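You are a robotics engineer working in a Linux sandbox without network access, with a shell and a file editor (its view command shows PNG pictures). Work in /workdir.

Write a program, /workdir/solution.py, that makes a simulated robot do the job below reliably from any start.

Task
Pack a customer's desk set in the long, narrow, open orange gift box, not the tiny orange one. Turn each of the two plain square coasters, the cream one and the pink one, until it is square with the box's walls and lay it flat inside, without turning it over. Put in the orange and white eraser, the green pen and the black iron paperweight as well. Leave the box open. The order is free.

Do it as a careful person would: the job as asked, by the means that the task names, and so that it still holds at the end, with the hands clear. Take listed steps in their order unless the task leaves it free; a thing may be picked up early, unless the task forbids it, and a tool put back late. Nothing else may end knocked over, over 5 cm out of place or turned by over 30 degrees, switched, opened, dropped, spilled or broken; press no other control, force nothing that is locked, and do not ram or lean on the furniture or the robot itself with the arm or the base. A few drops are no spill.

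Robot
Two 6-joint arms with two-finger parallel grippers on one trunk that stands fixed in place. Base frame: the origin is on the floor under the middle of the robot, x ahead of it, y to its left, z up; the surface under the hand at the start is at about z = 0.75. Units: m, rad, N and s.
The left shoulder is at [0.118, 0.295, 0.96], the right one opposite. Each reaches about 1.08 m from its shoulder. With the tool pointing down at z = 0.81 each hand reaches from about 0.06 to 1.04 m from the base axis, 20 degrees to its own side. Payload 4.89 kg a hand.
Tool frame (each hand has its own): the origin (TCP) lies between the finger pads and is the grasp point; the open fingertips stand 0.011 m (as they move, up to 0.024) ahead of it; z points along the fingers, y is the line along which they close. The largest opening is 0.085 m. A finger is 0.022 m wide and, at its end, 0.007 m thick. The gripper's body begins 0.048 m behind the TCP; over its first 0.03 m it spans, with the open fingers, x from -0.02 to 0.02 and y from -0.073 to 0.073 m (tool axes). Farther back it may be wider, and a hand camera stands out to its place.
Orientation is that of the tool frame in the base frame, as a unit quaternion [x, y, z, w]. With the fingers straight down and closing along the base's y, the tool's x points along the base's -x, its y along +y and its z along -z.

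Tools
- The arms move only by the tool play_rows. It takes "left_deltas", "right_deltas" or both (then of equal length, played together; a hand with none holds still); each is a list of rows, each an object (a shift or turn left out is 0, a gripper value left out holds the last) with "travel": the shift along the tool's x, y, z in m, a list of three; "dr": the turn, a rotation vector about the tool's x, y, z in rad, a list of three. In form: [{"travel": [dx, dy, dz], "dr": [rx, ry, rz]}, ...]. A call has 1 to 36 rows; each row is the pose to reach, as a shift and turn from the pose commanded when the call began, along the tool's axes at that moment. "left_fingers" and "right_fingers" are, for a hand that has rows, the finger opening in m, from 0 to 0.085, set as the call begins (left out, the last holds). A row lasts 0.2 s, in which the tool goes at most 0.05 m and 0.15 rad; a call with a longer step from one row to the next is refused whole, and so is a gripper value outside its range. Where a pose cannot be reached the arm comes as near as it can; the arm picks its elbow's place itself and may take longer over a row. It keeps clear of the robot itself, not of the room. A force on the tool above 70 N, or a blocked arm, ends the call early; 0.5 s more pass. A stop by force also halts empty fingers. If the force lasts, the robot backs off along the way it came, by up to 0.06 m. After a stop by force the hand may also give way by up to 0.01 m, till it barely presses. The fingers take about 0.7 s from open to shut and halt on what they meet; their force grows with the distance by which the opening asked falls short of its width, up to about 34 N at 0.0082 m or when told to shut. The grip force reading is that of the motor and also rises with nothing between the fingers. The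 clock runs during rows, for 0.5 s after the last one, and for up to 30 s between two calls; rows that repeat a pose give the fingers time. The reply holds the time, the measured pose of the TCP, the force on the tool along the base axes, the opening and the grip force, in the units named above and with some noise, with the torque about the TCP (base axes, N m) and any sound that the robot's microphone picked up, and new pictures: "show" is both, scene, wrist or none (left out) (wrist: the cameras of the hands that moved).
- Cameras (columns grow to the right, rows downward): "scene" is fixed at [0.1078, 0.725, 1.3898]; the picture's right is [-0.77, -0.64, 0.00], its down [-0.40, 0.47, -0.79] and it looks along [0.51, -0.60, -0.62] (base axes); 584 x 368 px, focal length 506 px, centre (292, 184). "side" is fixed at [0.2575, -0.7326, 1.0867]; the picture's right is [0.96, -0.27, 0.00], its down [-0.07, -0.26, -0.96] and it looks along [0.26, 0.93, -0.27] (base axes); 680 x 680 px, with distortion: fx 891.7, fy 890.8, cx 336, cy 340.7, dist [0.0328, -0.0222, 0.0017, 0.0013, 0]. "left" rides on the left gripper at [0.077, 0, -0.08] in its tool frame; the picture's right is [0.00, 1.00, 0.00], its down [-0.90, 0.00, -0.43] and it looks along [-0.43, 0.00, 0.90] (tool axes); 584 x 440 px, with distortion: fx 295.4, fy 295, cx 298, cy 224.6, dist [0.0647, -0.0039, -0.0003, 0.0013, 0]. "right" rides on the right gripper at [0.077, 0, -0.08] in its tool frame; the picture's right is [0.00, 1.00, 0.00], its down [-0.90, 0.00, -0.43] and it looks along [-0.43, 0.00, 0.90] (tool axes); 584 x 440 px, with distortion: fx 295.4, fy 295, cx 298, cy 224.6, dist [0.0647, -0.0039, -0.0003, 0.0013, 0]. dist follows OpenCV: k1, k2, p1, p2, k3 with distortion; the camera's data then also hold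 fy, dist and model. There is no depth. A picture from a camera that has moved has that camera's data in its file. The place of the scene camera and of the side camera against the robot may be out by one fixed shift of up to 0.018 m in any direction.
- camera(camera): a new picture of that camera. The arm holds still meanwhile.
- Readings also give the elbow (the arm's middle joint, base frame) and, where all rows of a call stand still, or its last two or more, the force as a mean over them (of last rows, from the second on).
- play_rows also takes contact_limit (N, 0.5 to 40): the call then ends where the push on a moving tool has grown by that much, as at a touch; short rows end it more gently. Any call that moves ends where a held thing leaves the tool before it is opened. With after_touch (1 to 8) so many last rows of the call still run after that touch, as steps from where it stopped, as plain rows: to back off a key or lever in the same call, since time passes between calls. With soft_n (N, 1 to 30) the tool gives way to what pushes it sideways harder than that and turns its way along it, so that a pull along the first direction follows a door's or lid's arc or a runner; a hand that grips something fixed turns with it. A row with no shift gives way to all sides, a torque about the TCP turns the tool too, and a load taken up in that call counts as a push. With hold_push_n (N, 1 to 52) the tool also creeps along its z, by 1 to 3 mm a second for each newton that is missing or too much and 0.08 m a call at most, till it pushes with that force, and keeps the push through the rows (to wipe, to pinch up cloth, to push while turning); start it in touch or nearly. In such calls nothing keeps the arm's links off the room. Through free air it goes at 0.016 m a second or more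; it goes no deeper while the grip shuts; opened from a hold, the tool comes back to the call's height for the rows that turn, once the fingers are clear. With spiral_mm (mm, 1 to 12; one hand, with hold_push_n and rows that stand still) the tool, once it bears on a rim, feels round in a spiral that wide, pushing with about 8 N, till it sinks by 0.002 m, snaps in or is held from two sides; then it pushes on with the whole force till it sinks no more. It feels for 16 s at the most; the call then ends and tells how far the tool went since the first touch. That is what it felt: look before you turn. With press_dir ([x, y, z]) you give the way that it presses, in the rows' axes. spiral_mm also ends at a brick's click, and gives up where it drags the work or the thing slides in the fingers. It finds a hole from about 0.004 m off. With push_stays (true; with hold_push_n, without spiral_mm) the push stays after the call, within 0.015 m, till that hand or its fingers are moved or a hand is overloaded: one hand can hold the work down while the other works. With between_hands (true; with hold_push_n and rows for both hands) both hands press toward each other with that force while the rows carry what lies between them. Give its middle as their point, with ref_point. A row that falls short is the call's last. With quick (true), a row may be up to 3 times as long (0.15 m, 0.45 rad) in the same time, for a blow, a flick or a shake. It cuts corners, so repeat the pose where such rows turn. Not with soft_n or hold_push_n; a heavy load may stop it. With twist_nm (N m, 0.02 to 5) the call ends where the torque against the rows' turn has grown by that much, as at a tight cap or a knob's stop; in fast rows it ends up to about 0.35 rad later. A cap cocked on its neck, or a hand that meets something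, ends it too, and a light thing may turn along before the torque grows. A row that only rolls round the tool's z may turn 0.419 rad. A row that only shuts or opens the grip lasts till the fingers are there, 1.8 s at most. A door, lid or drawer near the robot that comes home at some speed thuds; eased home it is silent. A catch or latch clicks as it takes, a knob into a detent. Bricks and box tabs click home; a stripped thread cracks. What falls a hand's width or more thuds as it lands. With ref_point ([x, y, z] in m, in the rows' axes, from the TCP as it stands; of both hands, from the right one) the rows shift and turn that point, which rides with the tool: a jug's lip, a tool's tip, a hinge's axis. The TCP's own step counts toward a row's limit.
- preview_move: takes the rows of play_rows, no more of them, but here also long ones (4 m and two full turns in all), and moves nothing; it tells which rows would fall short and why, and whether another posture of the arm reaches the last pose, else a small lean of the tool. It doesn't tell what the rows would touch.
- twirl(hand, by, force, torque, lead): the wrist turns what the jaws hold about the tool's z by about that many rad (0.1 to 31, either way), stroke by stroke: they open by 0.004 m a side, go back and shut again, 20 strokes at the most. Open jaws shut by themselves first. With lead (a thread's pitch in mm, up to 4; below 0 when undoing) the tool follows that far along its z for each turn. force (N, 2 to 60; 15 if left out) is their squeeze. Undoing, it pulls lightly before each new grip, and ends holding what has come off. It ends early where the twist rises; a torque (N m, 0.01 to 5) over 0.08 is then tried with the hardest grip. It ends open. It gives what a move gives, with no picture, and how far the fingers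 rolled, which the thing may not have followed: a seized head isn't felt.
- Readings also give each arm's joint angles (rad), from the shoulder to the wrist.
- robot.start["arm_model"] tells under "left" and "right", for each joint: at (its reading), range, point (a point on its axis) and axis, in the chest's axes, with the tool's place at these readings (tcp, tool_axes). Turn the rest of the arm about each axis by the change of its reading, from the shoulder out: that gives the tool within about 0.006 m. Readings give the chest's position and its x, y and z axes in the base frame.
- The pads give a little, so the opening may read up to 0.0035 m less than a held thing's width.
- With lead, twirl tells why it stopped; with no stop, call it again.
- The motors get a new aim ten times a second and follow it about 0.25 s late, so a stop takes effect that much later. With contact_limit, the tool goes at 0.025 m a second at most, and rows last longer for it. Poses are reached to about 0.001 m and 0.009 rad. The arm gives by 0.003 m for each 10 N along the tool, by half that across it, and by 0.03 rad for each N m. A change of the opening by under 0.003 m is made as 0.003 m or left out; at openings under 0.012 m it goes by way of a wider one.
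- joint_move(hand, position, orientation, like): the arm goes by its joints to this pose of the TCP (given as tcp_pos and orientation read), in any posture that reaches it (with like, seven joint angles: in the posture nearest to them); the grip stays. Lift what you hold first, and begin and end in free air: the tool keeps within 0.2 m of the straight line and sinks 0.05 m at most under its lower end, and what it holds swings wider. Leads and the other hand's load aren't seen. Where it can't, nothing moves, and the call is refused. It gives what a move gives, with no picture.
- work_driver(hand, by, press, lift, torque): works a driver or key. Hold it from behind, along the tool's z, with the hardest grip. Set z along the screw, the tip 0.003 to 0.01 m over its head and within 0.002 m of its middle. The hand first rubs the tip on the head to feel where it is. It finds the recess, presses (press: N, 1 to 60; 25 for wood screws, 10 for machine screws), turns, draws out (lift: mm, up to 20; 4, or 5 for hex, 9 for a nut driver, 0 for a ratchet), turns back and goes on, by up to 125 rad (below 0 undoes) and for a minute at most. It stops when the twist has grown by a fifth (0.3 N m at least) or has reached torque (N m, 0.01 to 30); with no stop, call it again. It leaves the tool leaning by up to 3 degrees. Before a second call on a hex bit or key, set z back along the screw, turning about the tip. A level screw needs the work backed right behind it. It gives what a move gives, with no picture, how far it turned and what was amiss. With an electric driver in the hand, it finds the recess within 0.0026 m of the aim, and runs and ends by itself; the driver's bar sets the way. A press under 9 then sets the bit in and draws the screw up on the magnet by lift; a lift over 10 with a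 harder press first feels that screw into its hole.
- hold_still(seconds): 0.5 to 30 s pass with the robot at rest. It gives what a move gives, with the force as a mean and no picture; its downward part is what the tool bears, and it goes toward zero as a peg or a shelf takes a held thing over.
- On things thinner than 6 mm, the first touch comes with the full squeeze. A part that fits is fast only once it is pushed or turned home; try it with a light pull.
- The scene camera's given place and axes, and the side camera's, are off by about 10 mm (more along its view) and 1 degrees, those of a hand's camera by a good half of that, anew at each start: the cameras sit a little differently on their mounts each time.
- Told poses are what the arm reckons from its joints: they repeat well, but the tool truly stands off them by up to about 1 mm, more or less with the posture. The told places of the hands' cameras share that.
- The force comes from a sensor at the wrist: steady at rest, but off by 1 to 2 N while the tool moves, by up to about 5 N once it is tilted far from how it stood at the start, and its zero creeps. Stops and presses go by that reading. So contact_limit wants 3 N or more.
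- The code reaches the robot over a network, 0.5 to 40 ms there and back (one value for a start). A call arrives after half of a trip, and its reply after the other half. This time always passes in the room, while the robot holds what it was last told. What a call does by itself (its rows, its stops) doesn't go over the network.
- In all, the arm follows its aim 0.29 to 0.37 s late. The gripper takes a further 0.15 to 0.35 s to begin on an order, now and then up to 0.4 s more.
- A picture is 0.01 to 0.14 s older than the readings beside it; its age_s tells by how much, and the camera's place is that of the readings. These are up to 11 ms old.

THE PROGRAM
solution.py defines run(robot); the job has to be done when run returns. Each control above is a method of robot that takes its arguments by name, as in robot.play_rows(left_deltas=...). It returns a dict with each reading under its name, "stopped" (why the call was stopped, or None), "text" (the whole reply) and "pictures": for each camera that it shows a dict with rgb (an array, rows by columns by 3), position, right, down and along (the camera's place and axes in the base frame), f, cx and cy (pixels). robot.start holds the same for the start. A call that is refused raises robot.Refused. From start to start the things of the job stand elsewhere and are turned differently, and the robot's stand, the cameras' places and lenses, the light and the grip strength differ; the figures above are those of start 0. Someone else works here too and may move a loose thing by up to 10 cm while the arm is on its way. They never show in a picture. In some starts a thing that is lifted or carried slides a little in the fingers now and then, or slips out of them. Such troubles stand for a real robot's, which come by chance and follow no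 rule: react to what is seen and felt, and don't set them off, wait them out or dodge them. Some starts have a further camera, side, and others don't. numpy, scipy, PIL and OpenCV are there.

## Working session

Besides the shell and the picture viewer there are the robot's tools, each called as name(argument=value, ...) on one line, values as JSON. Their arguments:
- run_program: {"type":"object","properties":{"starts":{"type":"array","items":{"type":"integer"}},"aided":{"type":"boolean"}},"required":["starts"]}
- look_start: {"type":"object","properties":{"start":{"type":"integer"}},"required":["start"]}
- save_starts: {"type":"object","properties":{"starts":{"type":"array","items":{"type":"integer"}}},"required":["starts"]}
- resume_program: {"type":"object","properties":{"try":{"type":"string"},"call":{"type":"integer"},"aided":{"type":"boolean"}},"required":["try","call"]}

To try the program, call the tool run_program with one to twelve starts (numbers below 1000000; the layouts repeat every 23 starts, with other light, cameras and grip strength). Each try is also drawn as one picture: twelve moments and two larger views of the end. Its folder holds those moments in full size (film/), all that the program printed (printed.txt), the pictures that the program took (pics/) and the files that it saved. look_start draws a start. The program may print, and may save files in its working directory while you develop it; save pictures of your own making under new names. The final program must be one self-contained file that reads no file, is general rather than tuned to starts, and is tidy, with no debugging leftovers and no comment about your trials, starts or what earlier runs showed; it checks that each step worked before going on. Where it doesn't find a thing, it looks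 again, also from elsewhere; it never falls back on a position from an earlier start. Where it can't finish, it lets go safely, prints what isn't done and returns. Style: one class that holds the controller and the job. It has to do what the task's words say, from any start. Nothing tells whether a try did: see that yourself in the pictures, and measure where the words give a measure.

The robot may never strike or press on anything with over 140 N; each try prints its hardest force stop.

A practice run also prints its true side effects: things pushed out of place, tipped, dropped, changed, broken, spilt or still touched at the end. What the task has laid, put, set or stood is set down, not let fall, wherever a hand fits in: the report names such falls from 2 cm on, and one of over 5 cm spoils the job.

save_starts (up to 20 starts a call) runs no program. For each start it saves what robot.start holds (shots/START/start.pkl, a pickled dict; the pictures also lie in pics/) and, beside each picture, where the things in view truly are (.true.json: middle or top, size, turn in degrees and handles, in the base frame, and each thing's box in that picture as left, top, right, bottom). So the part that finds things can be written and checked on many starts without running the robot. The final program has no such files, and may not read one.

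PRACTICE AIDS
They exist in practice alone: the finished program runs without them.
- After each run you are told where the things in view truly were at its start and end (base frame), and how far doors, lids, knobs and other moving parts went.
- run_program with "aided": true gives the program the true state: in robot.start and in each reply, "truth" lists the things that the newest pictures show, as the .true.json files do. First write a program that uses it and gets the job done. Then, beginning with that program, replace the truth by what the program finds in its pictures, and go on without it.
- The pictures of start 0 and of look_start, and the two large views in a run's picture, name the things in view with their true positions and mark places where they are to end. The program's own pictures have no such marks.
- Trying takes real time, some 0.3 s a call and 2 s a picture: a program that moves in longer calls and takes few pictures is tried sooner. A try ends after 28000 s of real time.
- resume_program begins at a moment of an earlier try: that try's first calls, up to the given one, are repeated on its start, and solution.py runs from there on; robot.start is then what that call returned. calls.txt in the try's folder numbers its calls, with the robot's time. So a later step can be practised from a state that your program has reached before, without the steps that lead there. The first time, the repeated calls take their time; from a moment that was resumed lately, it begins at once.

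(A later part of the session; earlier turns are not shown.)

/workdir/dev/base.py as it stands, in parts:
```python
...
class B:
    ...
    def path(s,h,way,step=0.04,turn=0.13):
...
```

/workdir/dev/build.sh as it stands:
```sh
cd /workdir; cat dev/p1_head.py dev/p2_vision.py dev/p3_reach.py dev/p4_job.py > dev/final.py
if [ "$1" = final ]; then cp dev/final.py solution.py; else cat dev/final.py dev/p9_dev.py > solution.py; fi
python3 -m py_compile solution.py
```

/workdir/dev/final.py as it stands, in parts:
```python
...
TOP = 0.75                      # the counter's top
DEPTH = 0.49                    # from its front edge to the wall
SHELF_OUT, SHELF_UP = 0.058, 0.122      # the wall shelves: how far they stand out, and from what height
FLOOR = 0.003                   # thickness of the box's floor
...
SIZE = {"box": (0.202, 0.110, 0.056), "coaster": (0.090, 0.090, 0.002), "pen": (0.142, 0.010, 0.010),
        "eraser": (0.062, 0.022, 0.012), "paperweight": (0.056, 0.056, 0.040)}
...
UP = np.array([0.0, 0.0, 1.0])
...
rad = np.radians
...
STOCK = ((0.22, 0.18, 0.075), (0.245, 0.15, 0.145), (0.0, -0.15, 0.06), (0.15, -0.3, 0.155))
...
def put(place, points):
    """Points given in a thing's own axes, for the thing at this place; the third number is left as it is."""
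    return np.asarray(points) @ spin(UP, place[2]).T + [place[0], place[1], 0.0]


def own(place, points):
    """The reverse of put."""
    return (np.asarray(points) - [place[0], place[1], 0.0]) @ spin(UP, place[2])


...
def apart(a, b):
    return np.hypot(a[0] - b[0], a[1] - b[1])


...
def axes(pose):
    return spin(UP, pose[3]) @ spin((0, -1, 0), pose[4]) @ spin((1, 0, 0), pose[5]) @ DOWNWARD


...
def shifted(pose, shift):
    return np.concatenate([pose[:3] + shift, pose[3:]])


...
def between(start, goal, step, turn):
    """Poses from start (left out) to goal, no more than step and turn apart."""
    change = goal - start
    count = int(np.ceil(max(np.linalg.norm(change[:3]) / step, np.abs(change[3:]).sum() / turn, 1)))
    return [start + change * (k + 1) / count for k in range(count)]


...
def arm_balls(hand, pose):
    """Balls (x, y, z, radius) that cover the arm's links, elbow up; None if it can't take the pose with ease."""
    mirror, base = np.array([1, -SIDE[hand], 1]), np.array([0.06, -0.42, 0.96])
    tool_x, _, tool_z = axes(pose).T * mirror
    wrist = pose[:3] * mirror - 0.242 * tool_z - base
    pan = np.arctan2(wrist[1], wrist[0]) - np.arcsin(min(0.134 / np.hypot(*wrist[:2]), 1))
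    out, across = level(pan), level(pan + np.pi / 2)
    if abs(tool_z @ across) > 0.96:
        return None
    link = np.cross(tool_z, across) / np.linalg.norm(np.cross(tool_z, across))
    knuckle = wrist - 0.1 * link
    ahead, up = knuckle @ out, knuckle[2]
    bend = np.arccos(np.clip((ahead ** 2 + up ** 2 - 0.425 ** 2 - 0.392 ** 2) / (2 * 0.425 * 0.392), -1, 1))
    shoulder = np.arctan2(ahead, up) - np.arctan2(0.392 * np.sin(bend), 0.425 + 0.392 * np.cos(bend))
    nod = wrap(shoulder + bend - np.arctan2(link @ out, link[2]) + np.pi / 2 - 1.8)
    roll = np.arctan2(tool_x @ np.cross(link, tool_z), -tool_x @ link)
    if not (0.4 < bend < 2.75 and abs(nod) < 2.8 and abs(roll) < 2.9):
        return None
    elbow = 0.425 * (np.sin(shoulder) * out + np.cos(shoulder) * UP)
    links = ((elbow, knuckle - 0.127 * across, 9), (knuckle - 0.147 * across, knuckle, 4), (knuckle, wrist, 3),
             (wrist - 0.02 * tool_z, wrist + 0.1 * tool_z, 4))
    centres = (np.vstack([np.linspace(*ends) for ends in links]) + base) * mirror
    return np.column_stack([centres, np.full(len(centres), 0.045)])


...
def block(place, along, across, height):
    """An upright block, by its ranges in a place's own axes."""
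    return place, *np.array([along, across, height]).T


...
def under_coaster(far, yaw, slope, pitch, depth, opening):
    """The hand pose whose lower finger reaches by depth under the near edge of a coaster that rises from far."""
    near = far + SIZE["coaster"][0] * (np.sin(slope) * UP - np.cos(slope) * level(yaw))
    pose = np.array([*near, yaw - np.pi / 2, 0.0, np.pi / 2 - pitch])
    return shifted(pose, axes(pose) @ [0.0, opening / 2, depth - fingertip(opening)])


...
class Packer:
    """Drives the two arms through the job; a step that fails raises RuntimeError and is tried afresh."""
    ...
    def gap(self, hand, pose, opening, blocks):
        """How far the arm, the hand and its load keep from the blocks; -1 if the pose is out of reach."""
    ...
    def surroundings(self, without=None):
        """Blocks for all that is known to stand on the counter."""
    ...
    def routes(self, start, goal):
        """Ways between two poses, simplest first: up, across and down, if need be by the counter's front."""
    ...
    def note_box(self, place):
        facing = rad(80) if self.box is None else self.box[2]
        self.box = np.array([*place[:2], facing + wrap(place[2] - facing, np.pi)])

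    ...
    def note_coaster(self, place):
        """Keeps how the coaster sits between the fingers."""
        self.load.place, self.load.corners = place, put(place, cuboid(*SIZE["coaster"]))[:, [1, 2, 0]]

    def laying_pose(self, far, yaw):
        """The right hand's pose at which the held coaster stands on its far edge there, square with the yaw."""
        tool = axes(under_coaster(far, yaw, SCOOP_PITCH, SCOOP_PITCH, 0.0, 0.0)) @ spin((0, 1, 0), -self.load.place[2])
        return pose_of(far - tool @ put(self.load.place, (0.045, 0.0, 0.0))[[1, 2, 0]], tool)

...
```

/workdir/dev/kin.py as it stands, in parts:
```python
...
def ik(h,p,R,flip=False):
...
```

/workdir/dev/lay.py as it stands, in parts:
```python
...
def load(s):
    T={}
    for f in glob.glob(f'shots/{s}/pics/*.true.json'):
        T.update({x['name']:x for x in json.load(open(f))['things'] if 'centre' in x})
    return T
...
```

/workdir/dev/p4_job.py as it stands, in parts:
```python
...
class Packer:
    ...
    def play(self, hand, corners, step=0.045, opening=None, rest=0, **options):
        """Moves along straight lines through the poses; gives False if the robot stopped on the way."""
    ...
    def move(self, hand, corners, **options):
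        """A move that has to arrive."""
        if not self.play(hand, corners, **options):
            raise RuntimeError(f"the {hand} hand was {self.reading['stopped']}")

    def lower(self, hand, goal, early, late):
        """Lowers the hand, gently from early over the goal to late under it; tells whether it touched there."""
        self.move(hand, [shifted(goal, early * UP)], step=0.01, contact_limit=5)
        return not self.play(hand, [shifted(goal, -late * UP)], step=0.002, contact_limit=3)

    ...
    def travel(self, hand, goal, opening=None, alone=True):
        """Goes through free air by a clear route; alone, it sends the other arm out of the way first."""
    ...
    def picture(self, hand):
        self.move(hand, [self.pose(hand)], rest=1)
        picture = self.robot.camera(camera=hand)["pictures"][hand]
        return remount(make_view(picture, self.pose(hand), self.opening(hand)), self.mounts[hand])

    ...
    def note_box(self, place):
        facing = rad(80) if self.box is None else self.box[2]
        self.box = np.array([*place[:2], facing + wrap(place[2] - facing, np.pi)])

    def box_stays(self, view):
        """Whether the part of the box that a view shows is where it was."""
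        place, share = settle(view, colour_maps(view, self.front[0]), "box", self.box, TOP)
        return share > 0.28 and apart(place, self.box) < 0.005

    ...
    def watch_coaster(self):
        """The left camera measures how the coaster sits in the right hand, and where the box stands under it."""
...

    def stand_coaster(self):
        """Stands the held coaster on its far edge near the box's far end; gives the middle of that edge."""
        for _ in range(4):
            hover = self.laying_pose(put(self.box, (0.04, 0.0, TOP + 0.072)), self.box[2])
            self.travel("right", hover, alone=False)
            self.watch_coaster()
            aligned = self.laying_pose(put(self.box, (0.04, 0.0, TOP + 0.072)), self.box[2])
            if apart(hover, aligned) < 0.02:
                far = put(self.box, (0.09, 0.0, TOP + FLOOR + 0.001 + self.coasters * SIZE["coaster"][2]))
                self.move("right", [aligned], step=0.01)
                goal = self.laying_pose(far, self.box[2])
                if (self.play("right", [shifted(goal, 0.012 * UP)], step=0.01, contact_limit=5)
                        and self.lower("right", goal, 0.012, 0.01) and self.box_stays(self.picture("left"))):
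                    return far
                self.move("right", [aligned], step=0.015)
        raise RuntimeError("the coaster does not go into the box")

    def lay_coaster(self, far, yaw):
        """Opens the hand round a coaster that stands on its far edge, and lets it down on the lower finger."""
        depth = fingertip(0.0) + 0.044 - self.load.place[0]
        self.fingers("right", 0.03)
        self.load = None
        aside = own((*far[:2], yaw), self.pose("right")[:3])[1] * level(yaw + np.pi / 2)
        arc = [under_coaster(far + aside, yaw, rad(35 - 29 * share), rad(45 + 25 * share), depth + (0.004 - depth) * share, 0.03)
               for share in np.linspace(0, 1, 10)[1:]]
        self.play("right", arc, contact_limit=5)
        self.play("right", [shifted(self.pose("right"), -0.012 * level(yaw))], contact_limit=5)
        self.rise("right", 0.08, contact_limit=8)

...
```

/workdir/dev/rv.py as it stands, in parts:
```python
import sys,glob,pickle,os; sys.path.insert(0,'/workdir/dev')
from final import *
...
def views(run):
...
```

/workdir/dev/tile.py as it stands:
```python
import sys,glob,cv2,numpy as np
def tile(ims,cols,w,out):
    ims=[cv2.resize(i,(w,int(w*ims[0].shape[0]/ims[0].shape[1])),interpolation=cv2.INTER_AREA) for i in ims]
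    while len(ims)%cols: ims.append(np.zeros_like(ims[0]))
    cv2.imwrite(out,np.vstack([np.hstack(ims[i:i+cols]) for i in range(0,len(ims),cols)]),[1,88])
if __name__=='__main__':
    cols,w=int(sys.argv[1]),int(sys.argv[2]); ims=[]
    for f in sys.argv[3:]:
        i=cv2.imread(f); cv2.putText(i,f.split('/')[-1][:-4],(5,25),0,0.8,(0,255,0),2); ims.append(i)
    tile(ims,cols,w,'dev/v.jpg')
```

View /workdir/runs/015_start35/film.png

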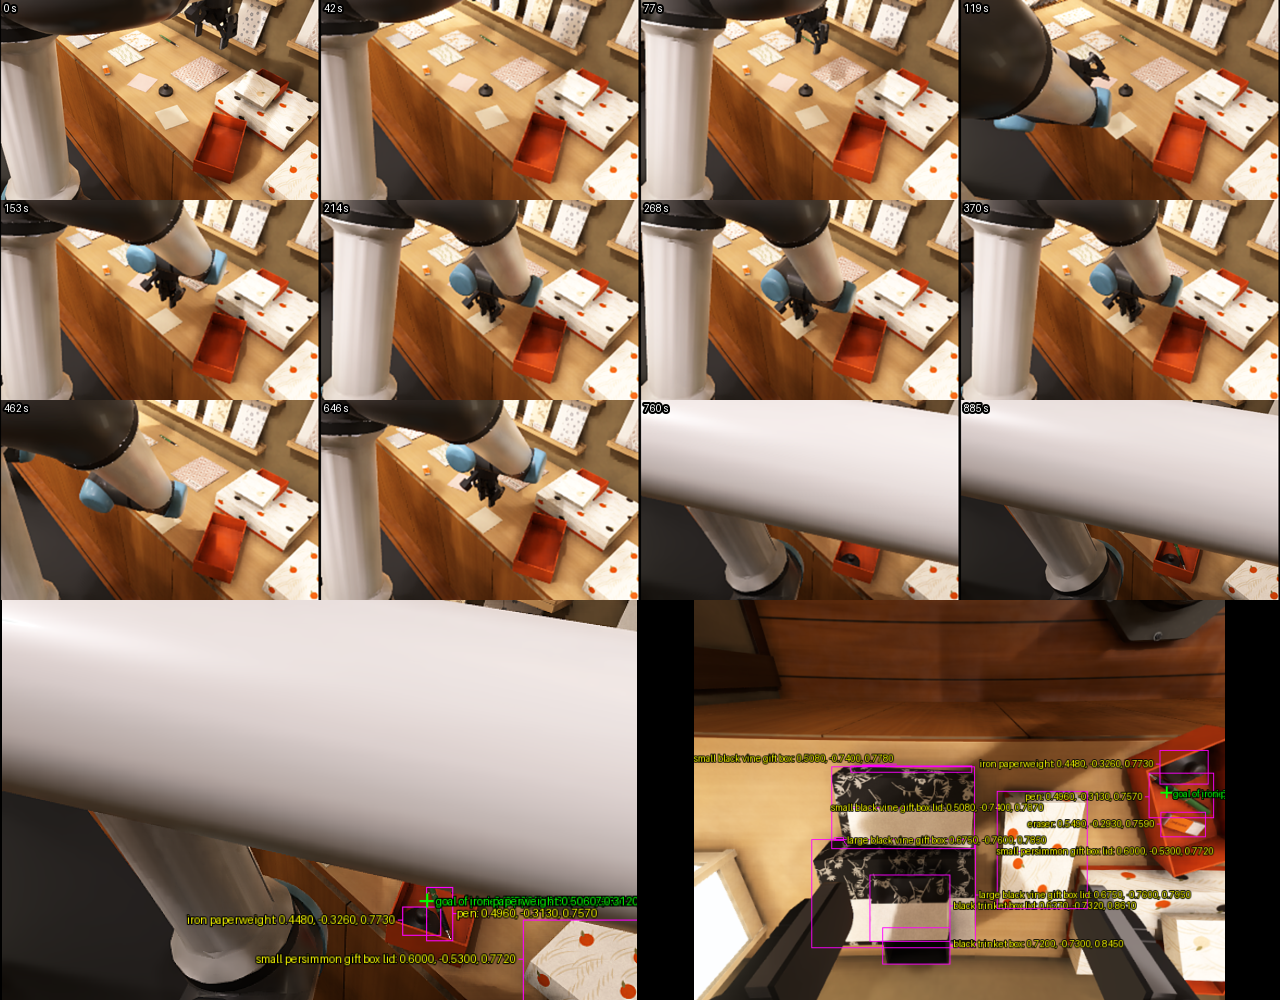

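```bash
cd /workdir && cat dev/tp.py; grep -n "find box" runs/015_start35/log.txt | head -3; cat > dev/t8.py <<'E'
import sys; sys.path.insert(0,'/workdir/dev')
from final import *
import pickle
np.set_printoptions(precision=4,suppress=True,linewidth=200)
V,mounts,front=pickle.load(open('/workdir/runs/015_start35/views.pkl','rb'))
P=Packer(SimpleNamespace(start={}))
P.front=front; wide=(-2,2)
P.fixed = [block((0, 0, 0), (-0.15, 0.15), (-0.52, 0.52), (0.7, 0.8)),
                      block(P.front, (DEPTH - 0.005, 1.0), wide, (TOP, 2.0)),
                      block(P.front, (DEPTH - SHELF_OUT - 0.004, 1.0), wide, (TOP + SHELF_UP, 2.0))]
P.box=V[-1]['box']; print(P.box)
y = own(P.front, P.box)[1]
P.fixed += [block(P.front, (x, 1.0), (-2.0, y + left), (TOP, TOP + height)) for x, left, height in STOCK]
P.load=SimpleNamespace(hand='right',name='coaster'); P.note_coaster(np.array([.051,0,0]))
h=P.laying_pose(put(P.box, (0.04, 0.0, TOP + 0.072)), P.box[2]); print(h, np.degrees(h[3:]))
print([round(P.gap('right',h,0,[b]),4) for b in P.surroundings()])
s=np.array([ 0.4407,-0.108,0.8356,*rad([-91,0,45])])
for c in P.routes(s,h):
    poses = [pose for a, b in zip([s] + c, c) for pose in between(a, b, 0.02, 0.1)]
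    print([round(min(P.gap('right',p,0,[b]) for p in poses),3) for b in P.surroundings()])
E
python3 dev/t8.py
```

```text
import sys,pickle,time; sys.path.insert(0,'dev')
from final import *
import kin
np.set_printoptions(precision=3, suppress=True, linewidth=160)
# survey poses against the recorded ones
D,T=pickle.load(open('runs/005_start0/data.pkl','rb'))
cal=[d for d in D if d['tag']=='cal']
for d,(x,y,dist,*a) in zip(cal,SURVEY['left']+SURVEY['right']):
    print(np.abs(pose_of(*d['pose'])-aimed((x,y,TOP),dist,*rad(a))).max().round(3),arm_balls(d['h'],pose_of(*d['pose'])) is not None,end='; ')
print()
rng=np.random.default_rng(0); bad=0
for i in range(2000):
    h=['left','right'][i%2]; p=np.array([rng.uniform(.3,.9),rng.uniform(-.6,.6),rng.uniform(.76,1.1),*rng.uniform(-1,1,3)*[1.8,.6,.8]])
    a=arm_balls(h,p); k=kin.ik(h,p[:3],axes(p))
    ok=k is not None and .4<k[0][3]<2.75 and abs(k[0][4]-1.8)<2.8 and abs(k[0][6])<2.9 and abs(np.cos(k[0][5]))<.96
    bad+=(a is not None)!=ok
    if ok and a is not None: assert np.allclose(a[8,:3],k[1][1][1],atol=1e-6)
    assert np.allclose(pose_of(p[:3],axes(p)),p)
print('bad',bad)
def mk(e,T):
    P=Packer(SimpleNamespace(start={})); P.front=np.array([e,0,0]); wide=(-2,2)
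    P.fixed=[block((0,0,0),(-0.15,0.15),(-0.52,0.52),(0.7,0.8)),block(P.front,(DEPTH-0.005,1.0),wide,(TOP,2.0)),block(P.front,(DEPTH-SHELF_OUT-0.004,1.0),wide,(TOP+SHELF_UP,2.0))]
    pl=lambda n:np.array([*T[n]['centre'][:2],rad(T[n]['yaw'])])
    P.note_box(pl('small persimmon gift box')); P.loose={k:pl(n) for k,n in (('paperweight','iron paperweight'),('eraser','eraser'),('pen','pen'))}
    P.fixed+=[block(P.front,(x,1.0),(-2.0,P.box[1]+l),(TOP,TOP+h)) for x,l,h in STOCK]
    return P
L=pickle.load(open('dev/lay.pkl','rb')); L[12]=(0.412,pickle.load(open('runs/005_start12/data.pkl','rb'))[1]); L[12]=(L[12][1]['large persimmon gift box lid']['centre'][0]-0.328,L[12][1])
for s,(e,T) in sorted(L.items()):
    P=mk(e,T); t=time.time(); far=put(P.box,(0.09,0,TOP+FLOOR)); B=P.surroundings()
    g=min(P.gap('right',under_coaster(far,P.box[2],rad(35-29*k),rad(45+25*k),.016-.012*k,.03),.03,B) for k in np.linspace(0,1,6))
    o='%2d az%4d lay %.3f scoop %s'%(s,np.degrees(P.box[2]),g,''.join('.x'[not P.can_scoop(np.array([e+.015,P.box[1]+y,0]))] for y in np.arange(.1,.6,.05)))
    for n in GRIP:
        sp=np.array(SPOT[n][:3]); base=TOP+FLOOR+SPOT[n][3]; pl=P.plan_transfer(n,within(P.box,sp),base); tag=''
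        if pl is None:
            tag='R'; spot=np.array([e+.11,P.box[1]+.3,0]); p1=P.plan_transfer(n,spot,TOP)
            if p1: P.loose[n]=spot+[0,0,p1.turn]; pl=P.plan_transfer(n,within(P.box,sp),base); tag+=p1.hand[0]
        if pl is None: o+=' | %s NONE %s'%(n[:3],tag); continue
        goal=P.setting_pose(pl,within(P.box,sp),base)
        o+=' | %s %s%s %s %.3f'%(n[:3],tag,pl.hand[0],np.degrees(pl.grip[3:]).round().astype(int),P.gap(pl.hand,goal,GRIP[n][0]+.008,P.surroundings(n)))
        del P.loose[n]; P.packed[n]=sp
    print(o,'%.1fs'%(time.time()-t))
53:   find box [ 0.5069 -0.3104  0.4727] q0.78 err(0.9 1.6 0.1) [ 0.5285 -0.2993  0.4718] q0.29 err(22.5 12.7 0.0) [ 0.4847 -0.3217  0.4732] q0.26 err(-21.3 -9.7 0.1) [ 0.5679 -0.3312  2.0433] q0.18 err(61.9 -19.2 -89.9)
722:   find box [ 0.5066 -0.311   0.4723] q0.83 err(0.6 1.0 0.1) [ 0.4693 -0.3301  0.4721] q0.26 err(-36.7 -18.1 0.0) [ 0.5702 -0.2786  0.4726] q0.20 err(64.2 33.4 0.1) [ 0.5677 -0.3317  2.0433] q0.14 err(61.7 -19.7 -89.9)
760:   find box [ 0.5063 -0.3109  0.4718] q0.81 err(0.3 1.1 0.0) [ 0.4529 -0.3382  0.4711] q0.21 err(-53.1 -26.2 -0.0) [ 0.5699 -0.2785  0.4722] q0.20 err(63.9 33.5 0.1) [ 0.5674 -0.3316  2.0432] q0.14 err(61.4 -19.6 -89.9)
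[ 0.5063 -0.3109  0.4718]
[ 0.4815 -0.3236  0.8899 -1.099   0.      0.7854] [-62.9659   0.      45.    ]
[-1.0, -1.0, -1.0, -1.0, -1.0, -1.0, -1.0, -1.0, -1.0, -1.0, -1.0]
[-1.0, -1.0, -1.0, -1.0, -1.0, -1.0, -1.0, -1.0, -1.0, -1.0, -1.0]
[-1.0, -1.0, -1.0, -1.0, -1.0, -1.0, -1.0, -1.0, -1.0, -1.0, -1.0]
[-1.0, -1.0, -1.0, -1.0, -1.0, -1.0, -1.0, -1.0, -1.0, -1.0, -1.0]
[-1.0, -1.0, -1.0, -1.0, -1.0, -1.0, -1.0, -1.0, -1.0, -1.0, -1.0]
[-1.0, -1.0, -1.0, -1.0, -1.0, -1.0, -1.0, -1.0, -1.0, -1.0, -1.0]
[-1.0, -1.0, -1.0, -1.0, -1.0, -1.0, -1.0, -1.0, -1.0, -1.0, -1.0]
[-1.0, -1.0, -1.0, -1.0, -1.0, -1.0, -1.0, -1.0, -1.0, -1.0, -1.0]
[-1.0, -1.0, -1.0, -1.0, -1.0, -1.0, -1.0, -1.0, -1.0, -1.0, -1.0]
[-1.0, -1.0, -1.0, -1.0, -1.0, -1.0, -1.0, -1.0, -1.0, -1.0, -1.0]
[-1.0, -1.0, -1.0, -1.0, -1.0, -1.0, -1.0, -1.0, -1.0, -1.0, -1.0]
[-1.0, -1.0, -1.0, -1.0, -1.0, -1.0, -1.0, -1.0, -1.0, -1.0, -1.0]
[-1.0, -1.0, -1.0, -1.0, -1.0, -1.0, -1.0, -1.0, -1.0, -1.0, -1.0]
[-1.0, -1.0, -1.0, -1.0, -1.0, -1.0, -1.0, -1.0, -1.0, -1.0, -1.0]
[-1.0, -1.0, -1.0, -1.0, -1.0, -1.0, -1.0, -1.0, -1.0, -1.0, -1.0]
[-1.0, -1.0, -1.0, -1.0, -1.0, -1.0, -1.0, -1.0, -1.0, -1.0, -1.0]
```

```bash
cd /workdir && cat dev/kin.py | head -60; python3 - <<'E'
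import pickle,sys
sys.path.insert(0,'dev')
from final import *
import kin
np.set_printoptions(precision=3,suppress=True,linewidth=200)
s=pickle.load(open('shots/0/start.pkl','rb'))
for j in s['arm_model']['right']['joints'] if 'joints' in s['arm_model']['right'] else s['arm_model']['right']: print(j)
h=np.array([ 0.4815,-0.3236,0.8899,-1.099,0,0.7854]); print(kin.ik('right',h[:3],axes(h))[0])
L=pickle.load(open('dev/lay.pkl','rb'))
for s,(e,T) in sorted(L.items()):
    b=T['small persimmon gift box']; print(s,e,b['centre'][:2],b['yaw'])
E
```

```text
import numpy as np
Z=np.array([0,0,1.0]); M=np.diag([1,-1,1.0])
def ik(h,p,R,flip=False):
    p=np.array(p,float)
    if h=='left': p=M@p; R=M@R@M
    base=np.array([0.06,-0.42,0.96]); z=R[:,2]; w3=p-0.242*z-base
    d=np.hypot(*w3[:2])
    if d<0.135: return None
    q1=np.arctan2(w3[1],w3[0])-np.arcsin(0.134/d)
    r=np.array([np.cos(q1),np.sin(q1),0]); n=np.array([-r[1],r[0],0])
    q6=np.arccos(np.clip(z@n,-1,1))*(-1 if flip else 1)
    m=(z-n*np.cos(q6))/np.sin(q6); l=np.cross(m,n)
    psi=np.arctan2(l@r,l[2]); w2=w3-0.1*l; a,b=w2@r,w2[2]
    c=(a*a+b*b-0.425**2-0.392**2)/(2*0.425*0.392)
    if abs(c)>1: return None
    q4=np.arccos(c); q2=np.arctan2(a,b)-np.arctan2(0.392*np.sin(q4),0.425+0.392*c)
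    q5=(q2+q4-psi+np.pi/2+1.3)%(2*np.pi)-1.3
    q7=np.arctan2(R[:,0]@np.cross(z,-l),-R[:,0]@l)
    el=0.425*(np.sin(q2)*r+np.cos(q2)*Z); w1=w2-0.127*n
    caps=[(0.138*n,el+0.138*n,.05),(el+0.007*n,w1,.038),(w1-.02*n,w2,.04),(w2-.01*l,w3+.01*l,.04),(w3-.02*z,w3+.15*z,.04)]
    caps=[(a+base,b+base,c) for a,b,c in caps]
    if h=='left': caps=[(M@a,M@b,c) for a,b,c in caps]
    return np.array([q1,q2,0,q4,q5,q6,q7]),caps
def boxdist(P,lo,hi):
    d=np.maximum(lo-P,P-hi); return np.linalg.norm(np.maximum(d,0),axis=-1)+np.minimum(d.max(-1),0)
def clear(caps,lo,hi):
    t=np.linspace(0,1,12)[:,None]
    return min(boxdist(a+(b-a)*t,np.array(lo),np.array(hi)).min()-r for a,b,r in caps)
BEAM=([-.15,-.52,.735],[.15,.52,.7975])
at
range
point
axis
slides
tcp
tool_axes
[-0.451  0.076  0.     2.765  3.384  0.972  0.82 ]
0 0.462 [0.541, -0.211] -131.0
1 0.412 [0.457, -0.267] 87.0
2 0.462 [0.563, -0.23] -57.0
3 0.412 [0.537, -0.334] -88.0
4 0.462 [0.541, -0.294] -108.0
5 0.462 [0.539, -0.252] -177.0
6 0.462 [0.51, -0.282] -84.0
7 0.462 [0.561, -0.293] -120.0
8 0.412 [0.478, -0.294] -71.0
9 0.462 [0.549, -0.33] -119.0
10 0.462 [0.562, -0.241] -47.0
11 0.512 [0.612, -0.233] 113.0
13 0.462 [0.599, -0.293] -82.0
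14 0.462 [0.587, -0.358] 89.0
15 0.512 [0.592, -0.301] 17.0
16 0.412 [0.48, -0.191] 62.0
17 0.462 [0.601, -0.218] 97.0
18 0.462 [0.557, -0.211] -67.0
19 0.512 [0.628, -0.324] -105.0
20 0.412 [0.517, -0.28] 54.0
21 0.512 [0.594, -0.21] 39.0
22 0.512 [0.608, -0.216] -76.0
```

```bash
cd /workdir && python3 - <<'E'
import pickle,sys
sys.path.insert(0,'dev')
from final import *
import kin
np.set_printoptions(precision=3,suppress=True,linewidth=200)
s=pickle.load(open('shots/0/start.pkl','rb'))
m=s['arm_model']['right']; print(m['range'])
L=pickle.load(open('dev/lay.pkl','rb')); L[12]=(0.412,{'small persimmon gift box':dict(centre=[.506,-.312],yaw=27)})
P=Packer(SimpleNamespace(start={})); P.load=SimpleNamespace(hand='right',name='coaster'); P.note_coaster(np.array([.051,0,0]))
for s,(e,T) in sorted(L.items()):
    b=T['small persimmon gift box']; P.box=None; P.note_box(np.array([*b['centre'][:2],rad(b['yaw'])]))
    o=[]
    for x,z in ((.04,.072),(.06,.072),(.09,.072),(.09,.004)):
        h=P.laying_pose(put(P.box,(x,0,TOP+z)),P.box[2]); o.append(kin.ik('right',h[:3],axes(h))[0][3])
    print(s,e,P.box[:2],round(np.degrees(P.box[2])),np.array(o))
E
ls runs | head -30
```

```text
[[-2.96706, 2.96706], [-1.65806, 1.95477], [0.0, 0.0], [0.03491, 2.86234], [-1.15192, 4.76475], [-2.96706, 2.96706], [-3.05433, 3.05433]]
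0 0.462 [ 0.541 -0.211] 49 [2.536 2.491 2.421 2.431]
1 0.412 [ 0.457 -0.267] 87 [2.378 2.388 2.398 2.457]
2 0.462 [ 0.563 -0.23 ] 123 [1.705 1.74  1.789 1.84 ]
3 0.412 [ 0.537 -0.334] 92 [2.075 2.094 2.118 2.17 ]
4 0.462 [ 0.541 -0.294] 72 [2.326 2.323 2.311 2.35 ]
5 0.462 [ 0.539 -0.252] 3 [2.593 2.542 2.466 2.463]
6 0.462 [ 0.51  -0.282] 96 [2.14  2.157 2.178 2.231]
7 0.462 [ 0.561 -0.293] 60 [2.403 2.383 2.347 2.375]
8 0.412 [ 0.478 -0.294] 109 [2.077 2.104 2.142 2.201]
9 0.462 [ 0.549 -0.33 ] 61 [2.4   2.388 2.364 2.399]
10 0.462 [ 0.562 -0.241] 133 [1.6   1.644 1.707 1.759]
11 0.512 [ 0.612 -0.233] 113 [1.668 1.696 1.734 1.781]
12 0.412 [ 0.506 -0.312] 27 [2.766 2.712 2.631 2.638]
13 0.462 [ 0.599 -0.293] 98 [1.867 1.887 1.912 1.958]
14 0.462 [ 0.587 -0.358] 89 [1.957 1.975 1.998 2.045]
15 0.512 [ 0.592 -0.301] 17 [2.532 2.476 2.391 2.391]
16 0.412 [ 0.48  -0.191] 62 [2.603 2.571 2.517 2.54 ]
17 0.462 [ 0.601 -0.218] 97 [1.906 1.917 1.929 1.97 ]
18 0.462 [ 0.557 -0.211] 113 [1.841 1.865 1.898 1.947]
19 0.512 [ 0.628 -0.324] 75 [2.046 2.045 2.039 2.074]
20 0.412 [ 0.517 -0.28 ] 54 [2.575 2.548 2.501 2.527]
21 0.512 [ 0.594 -0.21 ] 39 [2.431 2.379 2.299 2.303]
22 0.512 [ 0.608 -0.216] 104 [1.798 1.815 1.838 1.881]
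003_start0
004_start0
005_start0
005_start12
005_start13
005_start14
008_start0
009_start0
010_start1
010_start12
010_start14
010_start2
011_start26
011_start27
011_start28
011_start29
011_start30
011_start31
011_start32
011_start33
011_start34
011_start36
011_start37
011_start38
012_start28
013_start28
014_start28
015_start26
015_start28
015_start35
```

```bash
cd /workdir && sed -i 's/0.4 < bend < 2.75/0.4 < bend < 2.8/' dev/p3_reach.py && sh dev/build.sh && cat > dev/t9.py <<'E'
import sys; sys.path.insert(0,'/workdir/dev')
from final import *
np.set_printoptions(precision=3,suppress=True,linewidth=200)
def mk(e,box):
    P=Packer(SimpleNamespace(start={})); P.front=np.array([e,0,0]); wide=(-2,2)
    P.fixed=[block((0,0,0),(-0.15,0.15),(-0.52,0.52),(0.7,0.8)),block(P.front,(DEPTH-0.005,1.0),wide,(TOP,2.0)),block(P.front,(DEPTH-SHELF_OUT-0.004,1.0),wide,(TOP+SHELF_UP,2.0))]
    P.box=np.array(box); P.fixed+=[block(P.front,(x,1.0),(-2.0,P.box[1]+l),(TOP,TOP+h)) for x,l,h in STOCK]
    P.load=SimpleNamespace(hand='right',name='coaster'); P.note_coaster(np.array([.051,0,0]))
    return P
def ev(P):
    B=P.surroundings()
    g=[P.gap('right',P.laying_pose(put(P.box,(x,0,TOP+.072)),P.box[2]),0,B) for x in (.04,.065,.09)]
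    far=put(P.box,(0.09,0,TOP+FLOOR)); L=P.load; P.load=None
    a=min(P.gap('right',under_coaster(far,P.box[2],rad(35-29*k),rad(45+25*k),.016-.012*k,.03),.03,B) for k in np.linspace(0,1,6))
    P.load=L
    return g,a
for e in (.412,.512):
  for y in (-.19,-.36):
    for dx in (.06,.14):
      print(e,y,dx,end=': ')
      for yaw in range(-50,190,15):
        P=mk(e,(e+max(dx,.09*abs(np.cos(rad(yaw)))),y,rad(yaw))); g,a=ev(P)
        k=next((i for i in range(3) if g[i]>0.002),None)
        print('%d:%s%s'%(yaw,'x' if k is None else k,'' if a>0.002 else '!'),end=' ')
      print()
E
python3 dev/t9.py
```

```text
0.412 -0.19 0.06: -50:x! -35:0 -20:0 -5:0 10:0 25:0 40:0 55:0 70:0 85:0 100:0 115:0 130:0 145:0 160:0 175:0 
0.412 -0.19 0.14: -50:1 -35:0 -20:0 -5:0 10:0 25:0 40:0 55:0 70:0 85:0 100:0 115:0 130:0 145:1 160:1! 175:1! 
0.412 -0.36 0.06: -50:0 -35:0 -20:0 -5:0 10:1 25:1 40:0 55:0 70:0 85:0 100:0 115:0 130:0 145:0 160:0 175:0 
0.412 -0.36 0.14: -50:0 -35:0 -20:0 -5:0 10:0 25:0 40:0 55:0 70:0 85:0 100:0 115:0 130:0 145:1 160:1! 175:1! 
0.512 -0.19 0.06: -50:1 -35:0 -20:0 -5:0 10:0 25:0 40:0 55:0 70:0 85:0 100:0 115:0 130:0 145:0 160:0 175:0 
0.512 -0.19 0.14: -50:0 -35:0 -20:0 -5:0 10:0 25:0 40:0 55:0 70:0 85:0 100:0 115:0 130:0 145:1 160:1! 175:1! 
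0.512 -0.36 0.06: -50:0 -35:0 -20:0 -5:0 10:0 25:0 40:0 55:0 70:0 85:0 100:0 115:0 130:0 145:0 160:0 175:0 
0.512 -0.36 0.14: -50:0 -35:0 -20:0 -5:0 10:0 25:0 40:0 55:0 70:0 85:0 100:0 115:0 130:0 145:1 160:1! 175:1! 
```

```bash
cd /workdir && python3 - <<'E'
p='dev/p4_job.py'; s=open(p).read()
s=s.replace("facing = rad(80) if","facing = rad(55) if")
old=s[s.index("    def stand_coaster(self):"):s.index("    def lay_coaster(self")]
new='''    def hover_pose(self):
        """The right hand's pose that holds the coaster over the box, as near its middle as there is room."""
        poses = [self.laying_pose(put(self.box, (x, 0.0, TOP + 0.072)), self.box[2]) for x in (0.04, 0.065, 0.09)]
        return next((pose for pose in poses if self.gap("right", pose, 0.0, self.surroundings()) > 0.002), poses[-1])

    def stand_coaster(self):
        """Stands the held coaster on its far edge near the box's far end; gives the middle of that edge."""
        for _ in range(4):
            hover = self.hover_pose()
            self.travel("right", hover, alone=False)
            self.watch_coaster()
            aligned = self.hover_pose()
            if apart(hover, aligned) < 0.03:
                far = put(self.box, (0.09, 0.0, TOP + FLOOR + 0.001 + self.coasters * SIZE["coaster"][2]))
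                self.move("right", [aligned], step=0.01)
                goal = self.laying_pose(far, self.box[2])
                if (self.play("right", [shifted(goal, 0.012 * UP)], step=0.01, contact_limit=5)
                        and self.lower("right", goal, 0.012, 0.01) and self.box_stays(self.picture("left"))):
                    return far
                self.move("right", [aligned], step=0.015)
        raise RuntimeError("the coaster does not go into the box")

'''
s=s.replace(old,new); open(p,'w').write(s)
E
sh dev/build.sh; grep -h "settle\|cand" runs/015_start2[68]/log.txt runs/015_start37/log.txt | cut -c1-120; grep -n "coaster: the coaster would\|would not come" -B40 runs/015_start35/log.txt | grep "find\|plan_slide\|> slide\|settle" | cut -c1-330 | tail -12
```

```text
   settle coaster [-0.0009 -0.0005  0.0061] 0.49
   settle box [ 0.0002 -0.0001 -0.0014] 0.83
   settle coaster [-0.0001 -0.0006  0.0011] 0.41
   settle coaster [-0.0003 -0.0002 -0.0022] 0.44
   settle box [ 0.0001 -0.0002 -0.0006] 0.83
   settle box [ 0.0001 -0.0006 -0.0051] 0.52
   cand paperweight [-0.0576  0.0121] 0.58 [-0.1354  0.019 ] 0.49
   settle box [-0.0002  0.0003 -0.0033] 0.64
   cand paperweight [-0.0575  0.0141] 0.57 [-0.1354  0.0189] 0.49
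   cand eraser [ 0.05   -0.0018] 0.82
   settle box [ 0.0004  0.0005 -0.0034] 0.57
   cand paperweight [-0.0595  0.0142] 0.57 [0.0249 0.0231] 0.51
   cand eraser [ 0.05   -0.0018] 0.82
   cand pen [0.0021 0.0019] 0.61 [0.0388 0.0206] 0.45
   settle coaster [-0.0001  0.0001 -0.0005] 0.68
   settle coaster [ 0.0001  0.0001 -0.0029] 0.65
   settle box [ 0.0015  0.0002 -0.0012] 0.57
   settle coaster [0.0002 0.0005 0.0008] 0.69
   settle coaster [ 0.0001  0.0003 -0.0056] 0.67
   settle box [ 0.0008 -0.0001 -0.001 ] 0.57
   settle box [ 0.0013 -0.0014 -0.0008] 0.57
   cand paperweight [-0.0613  0.0137] 0.88
   settle box [ 0.0013 -0.0009 -0.0005] 0.47
   cand paperweight [-0.0593  0.0136] 0.88
   cand eraser [ 0.048  -0.0009] 0.59 [-0.0065  0.0244] 0.54
   settle box [ 0.0014 -0.0014  0.0003] 0.53
   cand paperweight [-0.0612  0.0157] 0.79
   cand eraser [0.0444 0.0053] 0.62 [-0.0082  0.0305] 0.57
   cand pen [-0.0039  0.0022] 0.85 [-0.0393 -0.0197] 0.56
   settle coaster [-0.0008 -0.0038 -0.0135] 0.26
   settle coaster [ 0.0006 -0.0001 -0.0012] 0.68
   settle coaster [ 0.0006 -0.      0.0011] 0.69
   settle box [ 0.0002  0.0002 -0.0007] 0.84
   settle coaster [0.0009 0.0004 0.0012] 0.69
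   settle coaster [0.0008 0.0003 0.0006] 0.70
   settle box [ 0.0002 -0.     -0.0005] 0.83
   settle box [ 0.0002 -0.0001  0.0013] 0.65
   cand paperweight [-0.0582  0.0132] 0.59
   settle box [-0.0002  0.0004  0.0002] 0.67
   cand paperweight [-0.0582  0.0132] 0.60
   cand eraser [ 0.048  -0.0013] 0.83 [ 0.0467 -0.0514] 0.50
   settle box [-0.0003  0.0004 -0.0009] 0.49
   cand paperweight [-0.0481  0.0033] 0.59
   cand eraser [ 0.048  -0.0013] 0.80 [ 0.0367 -0.0515] 0.50
   cand pen [-0.006  -0.0001] 0.85 [-0.0417 -0.0206] 0.61
656-< plan_slide namespace(cost=np.float64(0.09863548235923217), path=[array([0.5257, 0.1087, 0.3438]), array([0.4766, 0.1035, 0.1736]), array([0.4276, 0.0984, 0.0034])], blocked=None)
657-> plan_slide [ 0.4574 -0.1014  0.0193]
658-< plan_slide namespace(cost=np.float64(0.02910526813975114), path=[array([ 0.4574, -0.1014,  0.0193]), array([ 0.4433, -0.1015,  0.0114]), array([ 0.4283, -0.1015,  0.0034])], blocked=None)
659-> slide
666-   settle coaster [-0.0004  0.     -0.0189] 0.34
672-   find coaster [0.5257 0.1087 0.3437] q0.87 err(-0.3 0.7 -0.3) [ 0.4574 -0.1015  0.0197] q0.66 err(-3.6 0.5 0.1)
673-> plan_slide [0.5257 0.1087 0.3437]
674-< plan_slide namespace(cost=np.float64(0.09872211118787401), path=[array([0.5257, 0.1087, 0.3437]), array([0.4767, 0.1035, 0.1736]), array([0.4276, 0.0984, 0.0034])], blocked=None)
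675-> plan_slide [ 0.4574 -0.1015  0.0197]
676-< plan_slide namespace(cost=np.float64(0.02919299907130319), path=[array([ 0.4574, -0.1015,  0.0197]), array([ 0.4433, -0.1015,  0.0116]), array([ 0.4283, -0.1016,  0.0034])], blocked=None)
677-> slide
684-   settle coaster [-0.0007  0.     -0.02  ] 0.33
```

```bash
cd /workdir && cat dev/rv.py; for r in 015_start26 015_start35 015_start37; do grep -B1 "settle coaster" runs/$r/log.txt | grep -v '^--' | paste - - | cut -c1-150 | sed "s/^/$r /" ; done | head -40
```

```text
import sys,glob,pickle,os; sys.path.insert(0,'/workdir/dev')
from final import *
from tile import tile
np.set_printoptions(precision=4, suppress=True, linewidth=160)
def views(run):
    run='/workdir/runs/'+run
    V,M,front=pickle.load(open(run+'/views.pkl','rb'))
    F=[f for f in sorted(glob.glob(run+'/pics/*.png')) if not os.path.basename(f).startswith('000_') and f.endswith(('left.png','right.png'))]
    out={}
    for d,f in zip(V,F):
        def mk(d=d,f=f):
            p,R=d['told']; K=d['lens']
            v=remount(make_view(dict(rgb=cv2.imread(f)[...,::-1].copy(),f=K[0,0],fy=K[1,1],cx=K[0,2],cy=K[1,2],dist=d['dist'],position=p,right=R[:,0],down=R[:,1],along=R[:,2]),d['pose'],d['opening']),M[d['hand']])
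            v.d=d; v.front=front; return v
        out[d['n']]=SimpleNamespace(make=mk,file=f,**d)
    return out
if __name__=='__main__':
    ims=[]
    for a in sys.argv[3:]:
        r,ns=a.split(':'); V=views(r)
        for n in ns.split(','):
            i=cv2.imread(V[int(n)].file); cv2.putText(i,f'{r} {n}',(5,20),0,0.6,(0,255,0),2); ims.append(i)
    tile(ims,int(sys.argv[1]),int(sys.argv[2]),'/workdir/dev/v.jpg')
015_start26   #46 camera right	   settle coaster [-0.0009 -0.0005  0.0061] 0.49
015_start26   #85 camera right	   settle coaster [-0.0001 -0.0006  0.0011] 0.41
015_start26   #96 camera right	   settle coaster [-0.0003 -0.0002 -0.0022] 0.44
015_start35   #46 camera right	   settle coaster [-0.0008 -0.0004  0.0003] 0.45
015_start35   #57 camera right	   settle coaster [-0.0001 -0.0003 -0.0024] 0.52
015_start35   #85 camera right	   settle coaster [-0.0007 -0.001   0.0061] 0.51
015_start35   #113 camera right	   settle coaster [-0.0019 -0.0014  0.003 ] 0.52
015_start35   #141 camera right cream[0.458, -0.108, 0.751] y90 t0	   settle coaster [-0.0011 -0.0002 -0.0052] 0.53
015_start35   #169 camera right	   settle coaster [-0.0009 -0.0009  0.0009] 0.44
015_start35   #197 camera right	   settle coaster [-0.0015 -0.001  -0.0239] 0.42
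015_start35   #225 camera right	   settle coaster [-0.0024 -0.0012 -0.0358] 0.43
015_start35   #253 camera right	   settle coaster [-0.0011 -0.0007 -0.    ] 0.41
015_start35   #281 camera right	   settle coaster [-0.0015 -0.0003 -0.0149] 0.44
015_start35   #309 camera right	   settle coaster [-0.0022 -0.0008 -0.0169] 0.35
015_start35   #318 camera right	   settle coaster [-0.0013  0.0003 -0.0209] 0.33
015_start35   #327 camera right	   settle coaster [-0.0004  0.0004 -0.0177] 0.34
015_start35   #336 camera right	   settle coaster [-0.0031 -0.0001 -0.0203] 0.33
015_start35   #345 camera right cream[0.461, -0.102, 0.751] y91 t0	   settle coaster [-0.0003  0.0002 -0.018 ] 0.36
015_start35   #354 camera right	   settle coaster [-0.0006 -0.0003 -0.02  ] 0.35
015_start35   #363 camera right	   settle coaster [-0.0011  0.0001 -0.0178] 0.33
015_start35   #372 camera right	   settle coaster [-0.0008  0.0001 -0.0183] 0.33
015_start35   #381 camera right	   settle coaster [-0.0004  0.     -0.0189] 0.34
015_start35   #390 camera right	   settle coaster [-0.0007  0.     -0.02  ] 0.33
015_start37   #46 camera right pink[0.581, -0.03, 0.751] y86 t0	   settle coaster [-0.0008 -0.0038 -0.0135] 0.26
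015_start37   #58 camera right	   settle coaster [ 0.0006 -0.0001 -0.0012] 0.68
015_start37   #69 camera right	   settle coaster [ 0.0006 -0.      0.0011] 0.69
015_start37   #108 camera right	   settle coaster [0.0009 0.0004 0.0012] 0.69
015_start37   #119 camera right	   settle coaster [0.0008 0.0003 0.0006] 0.70
```

```bash
cd /workdir && python3 dev/rv.py 3 520 015_start26:46,85 015_start35:57,318 015_start37:46,58
```

```text
(no output)
```

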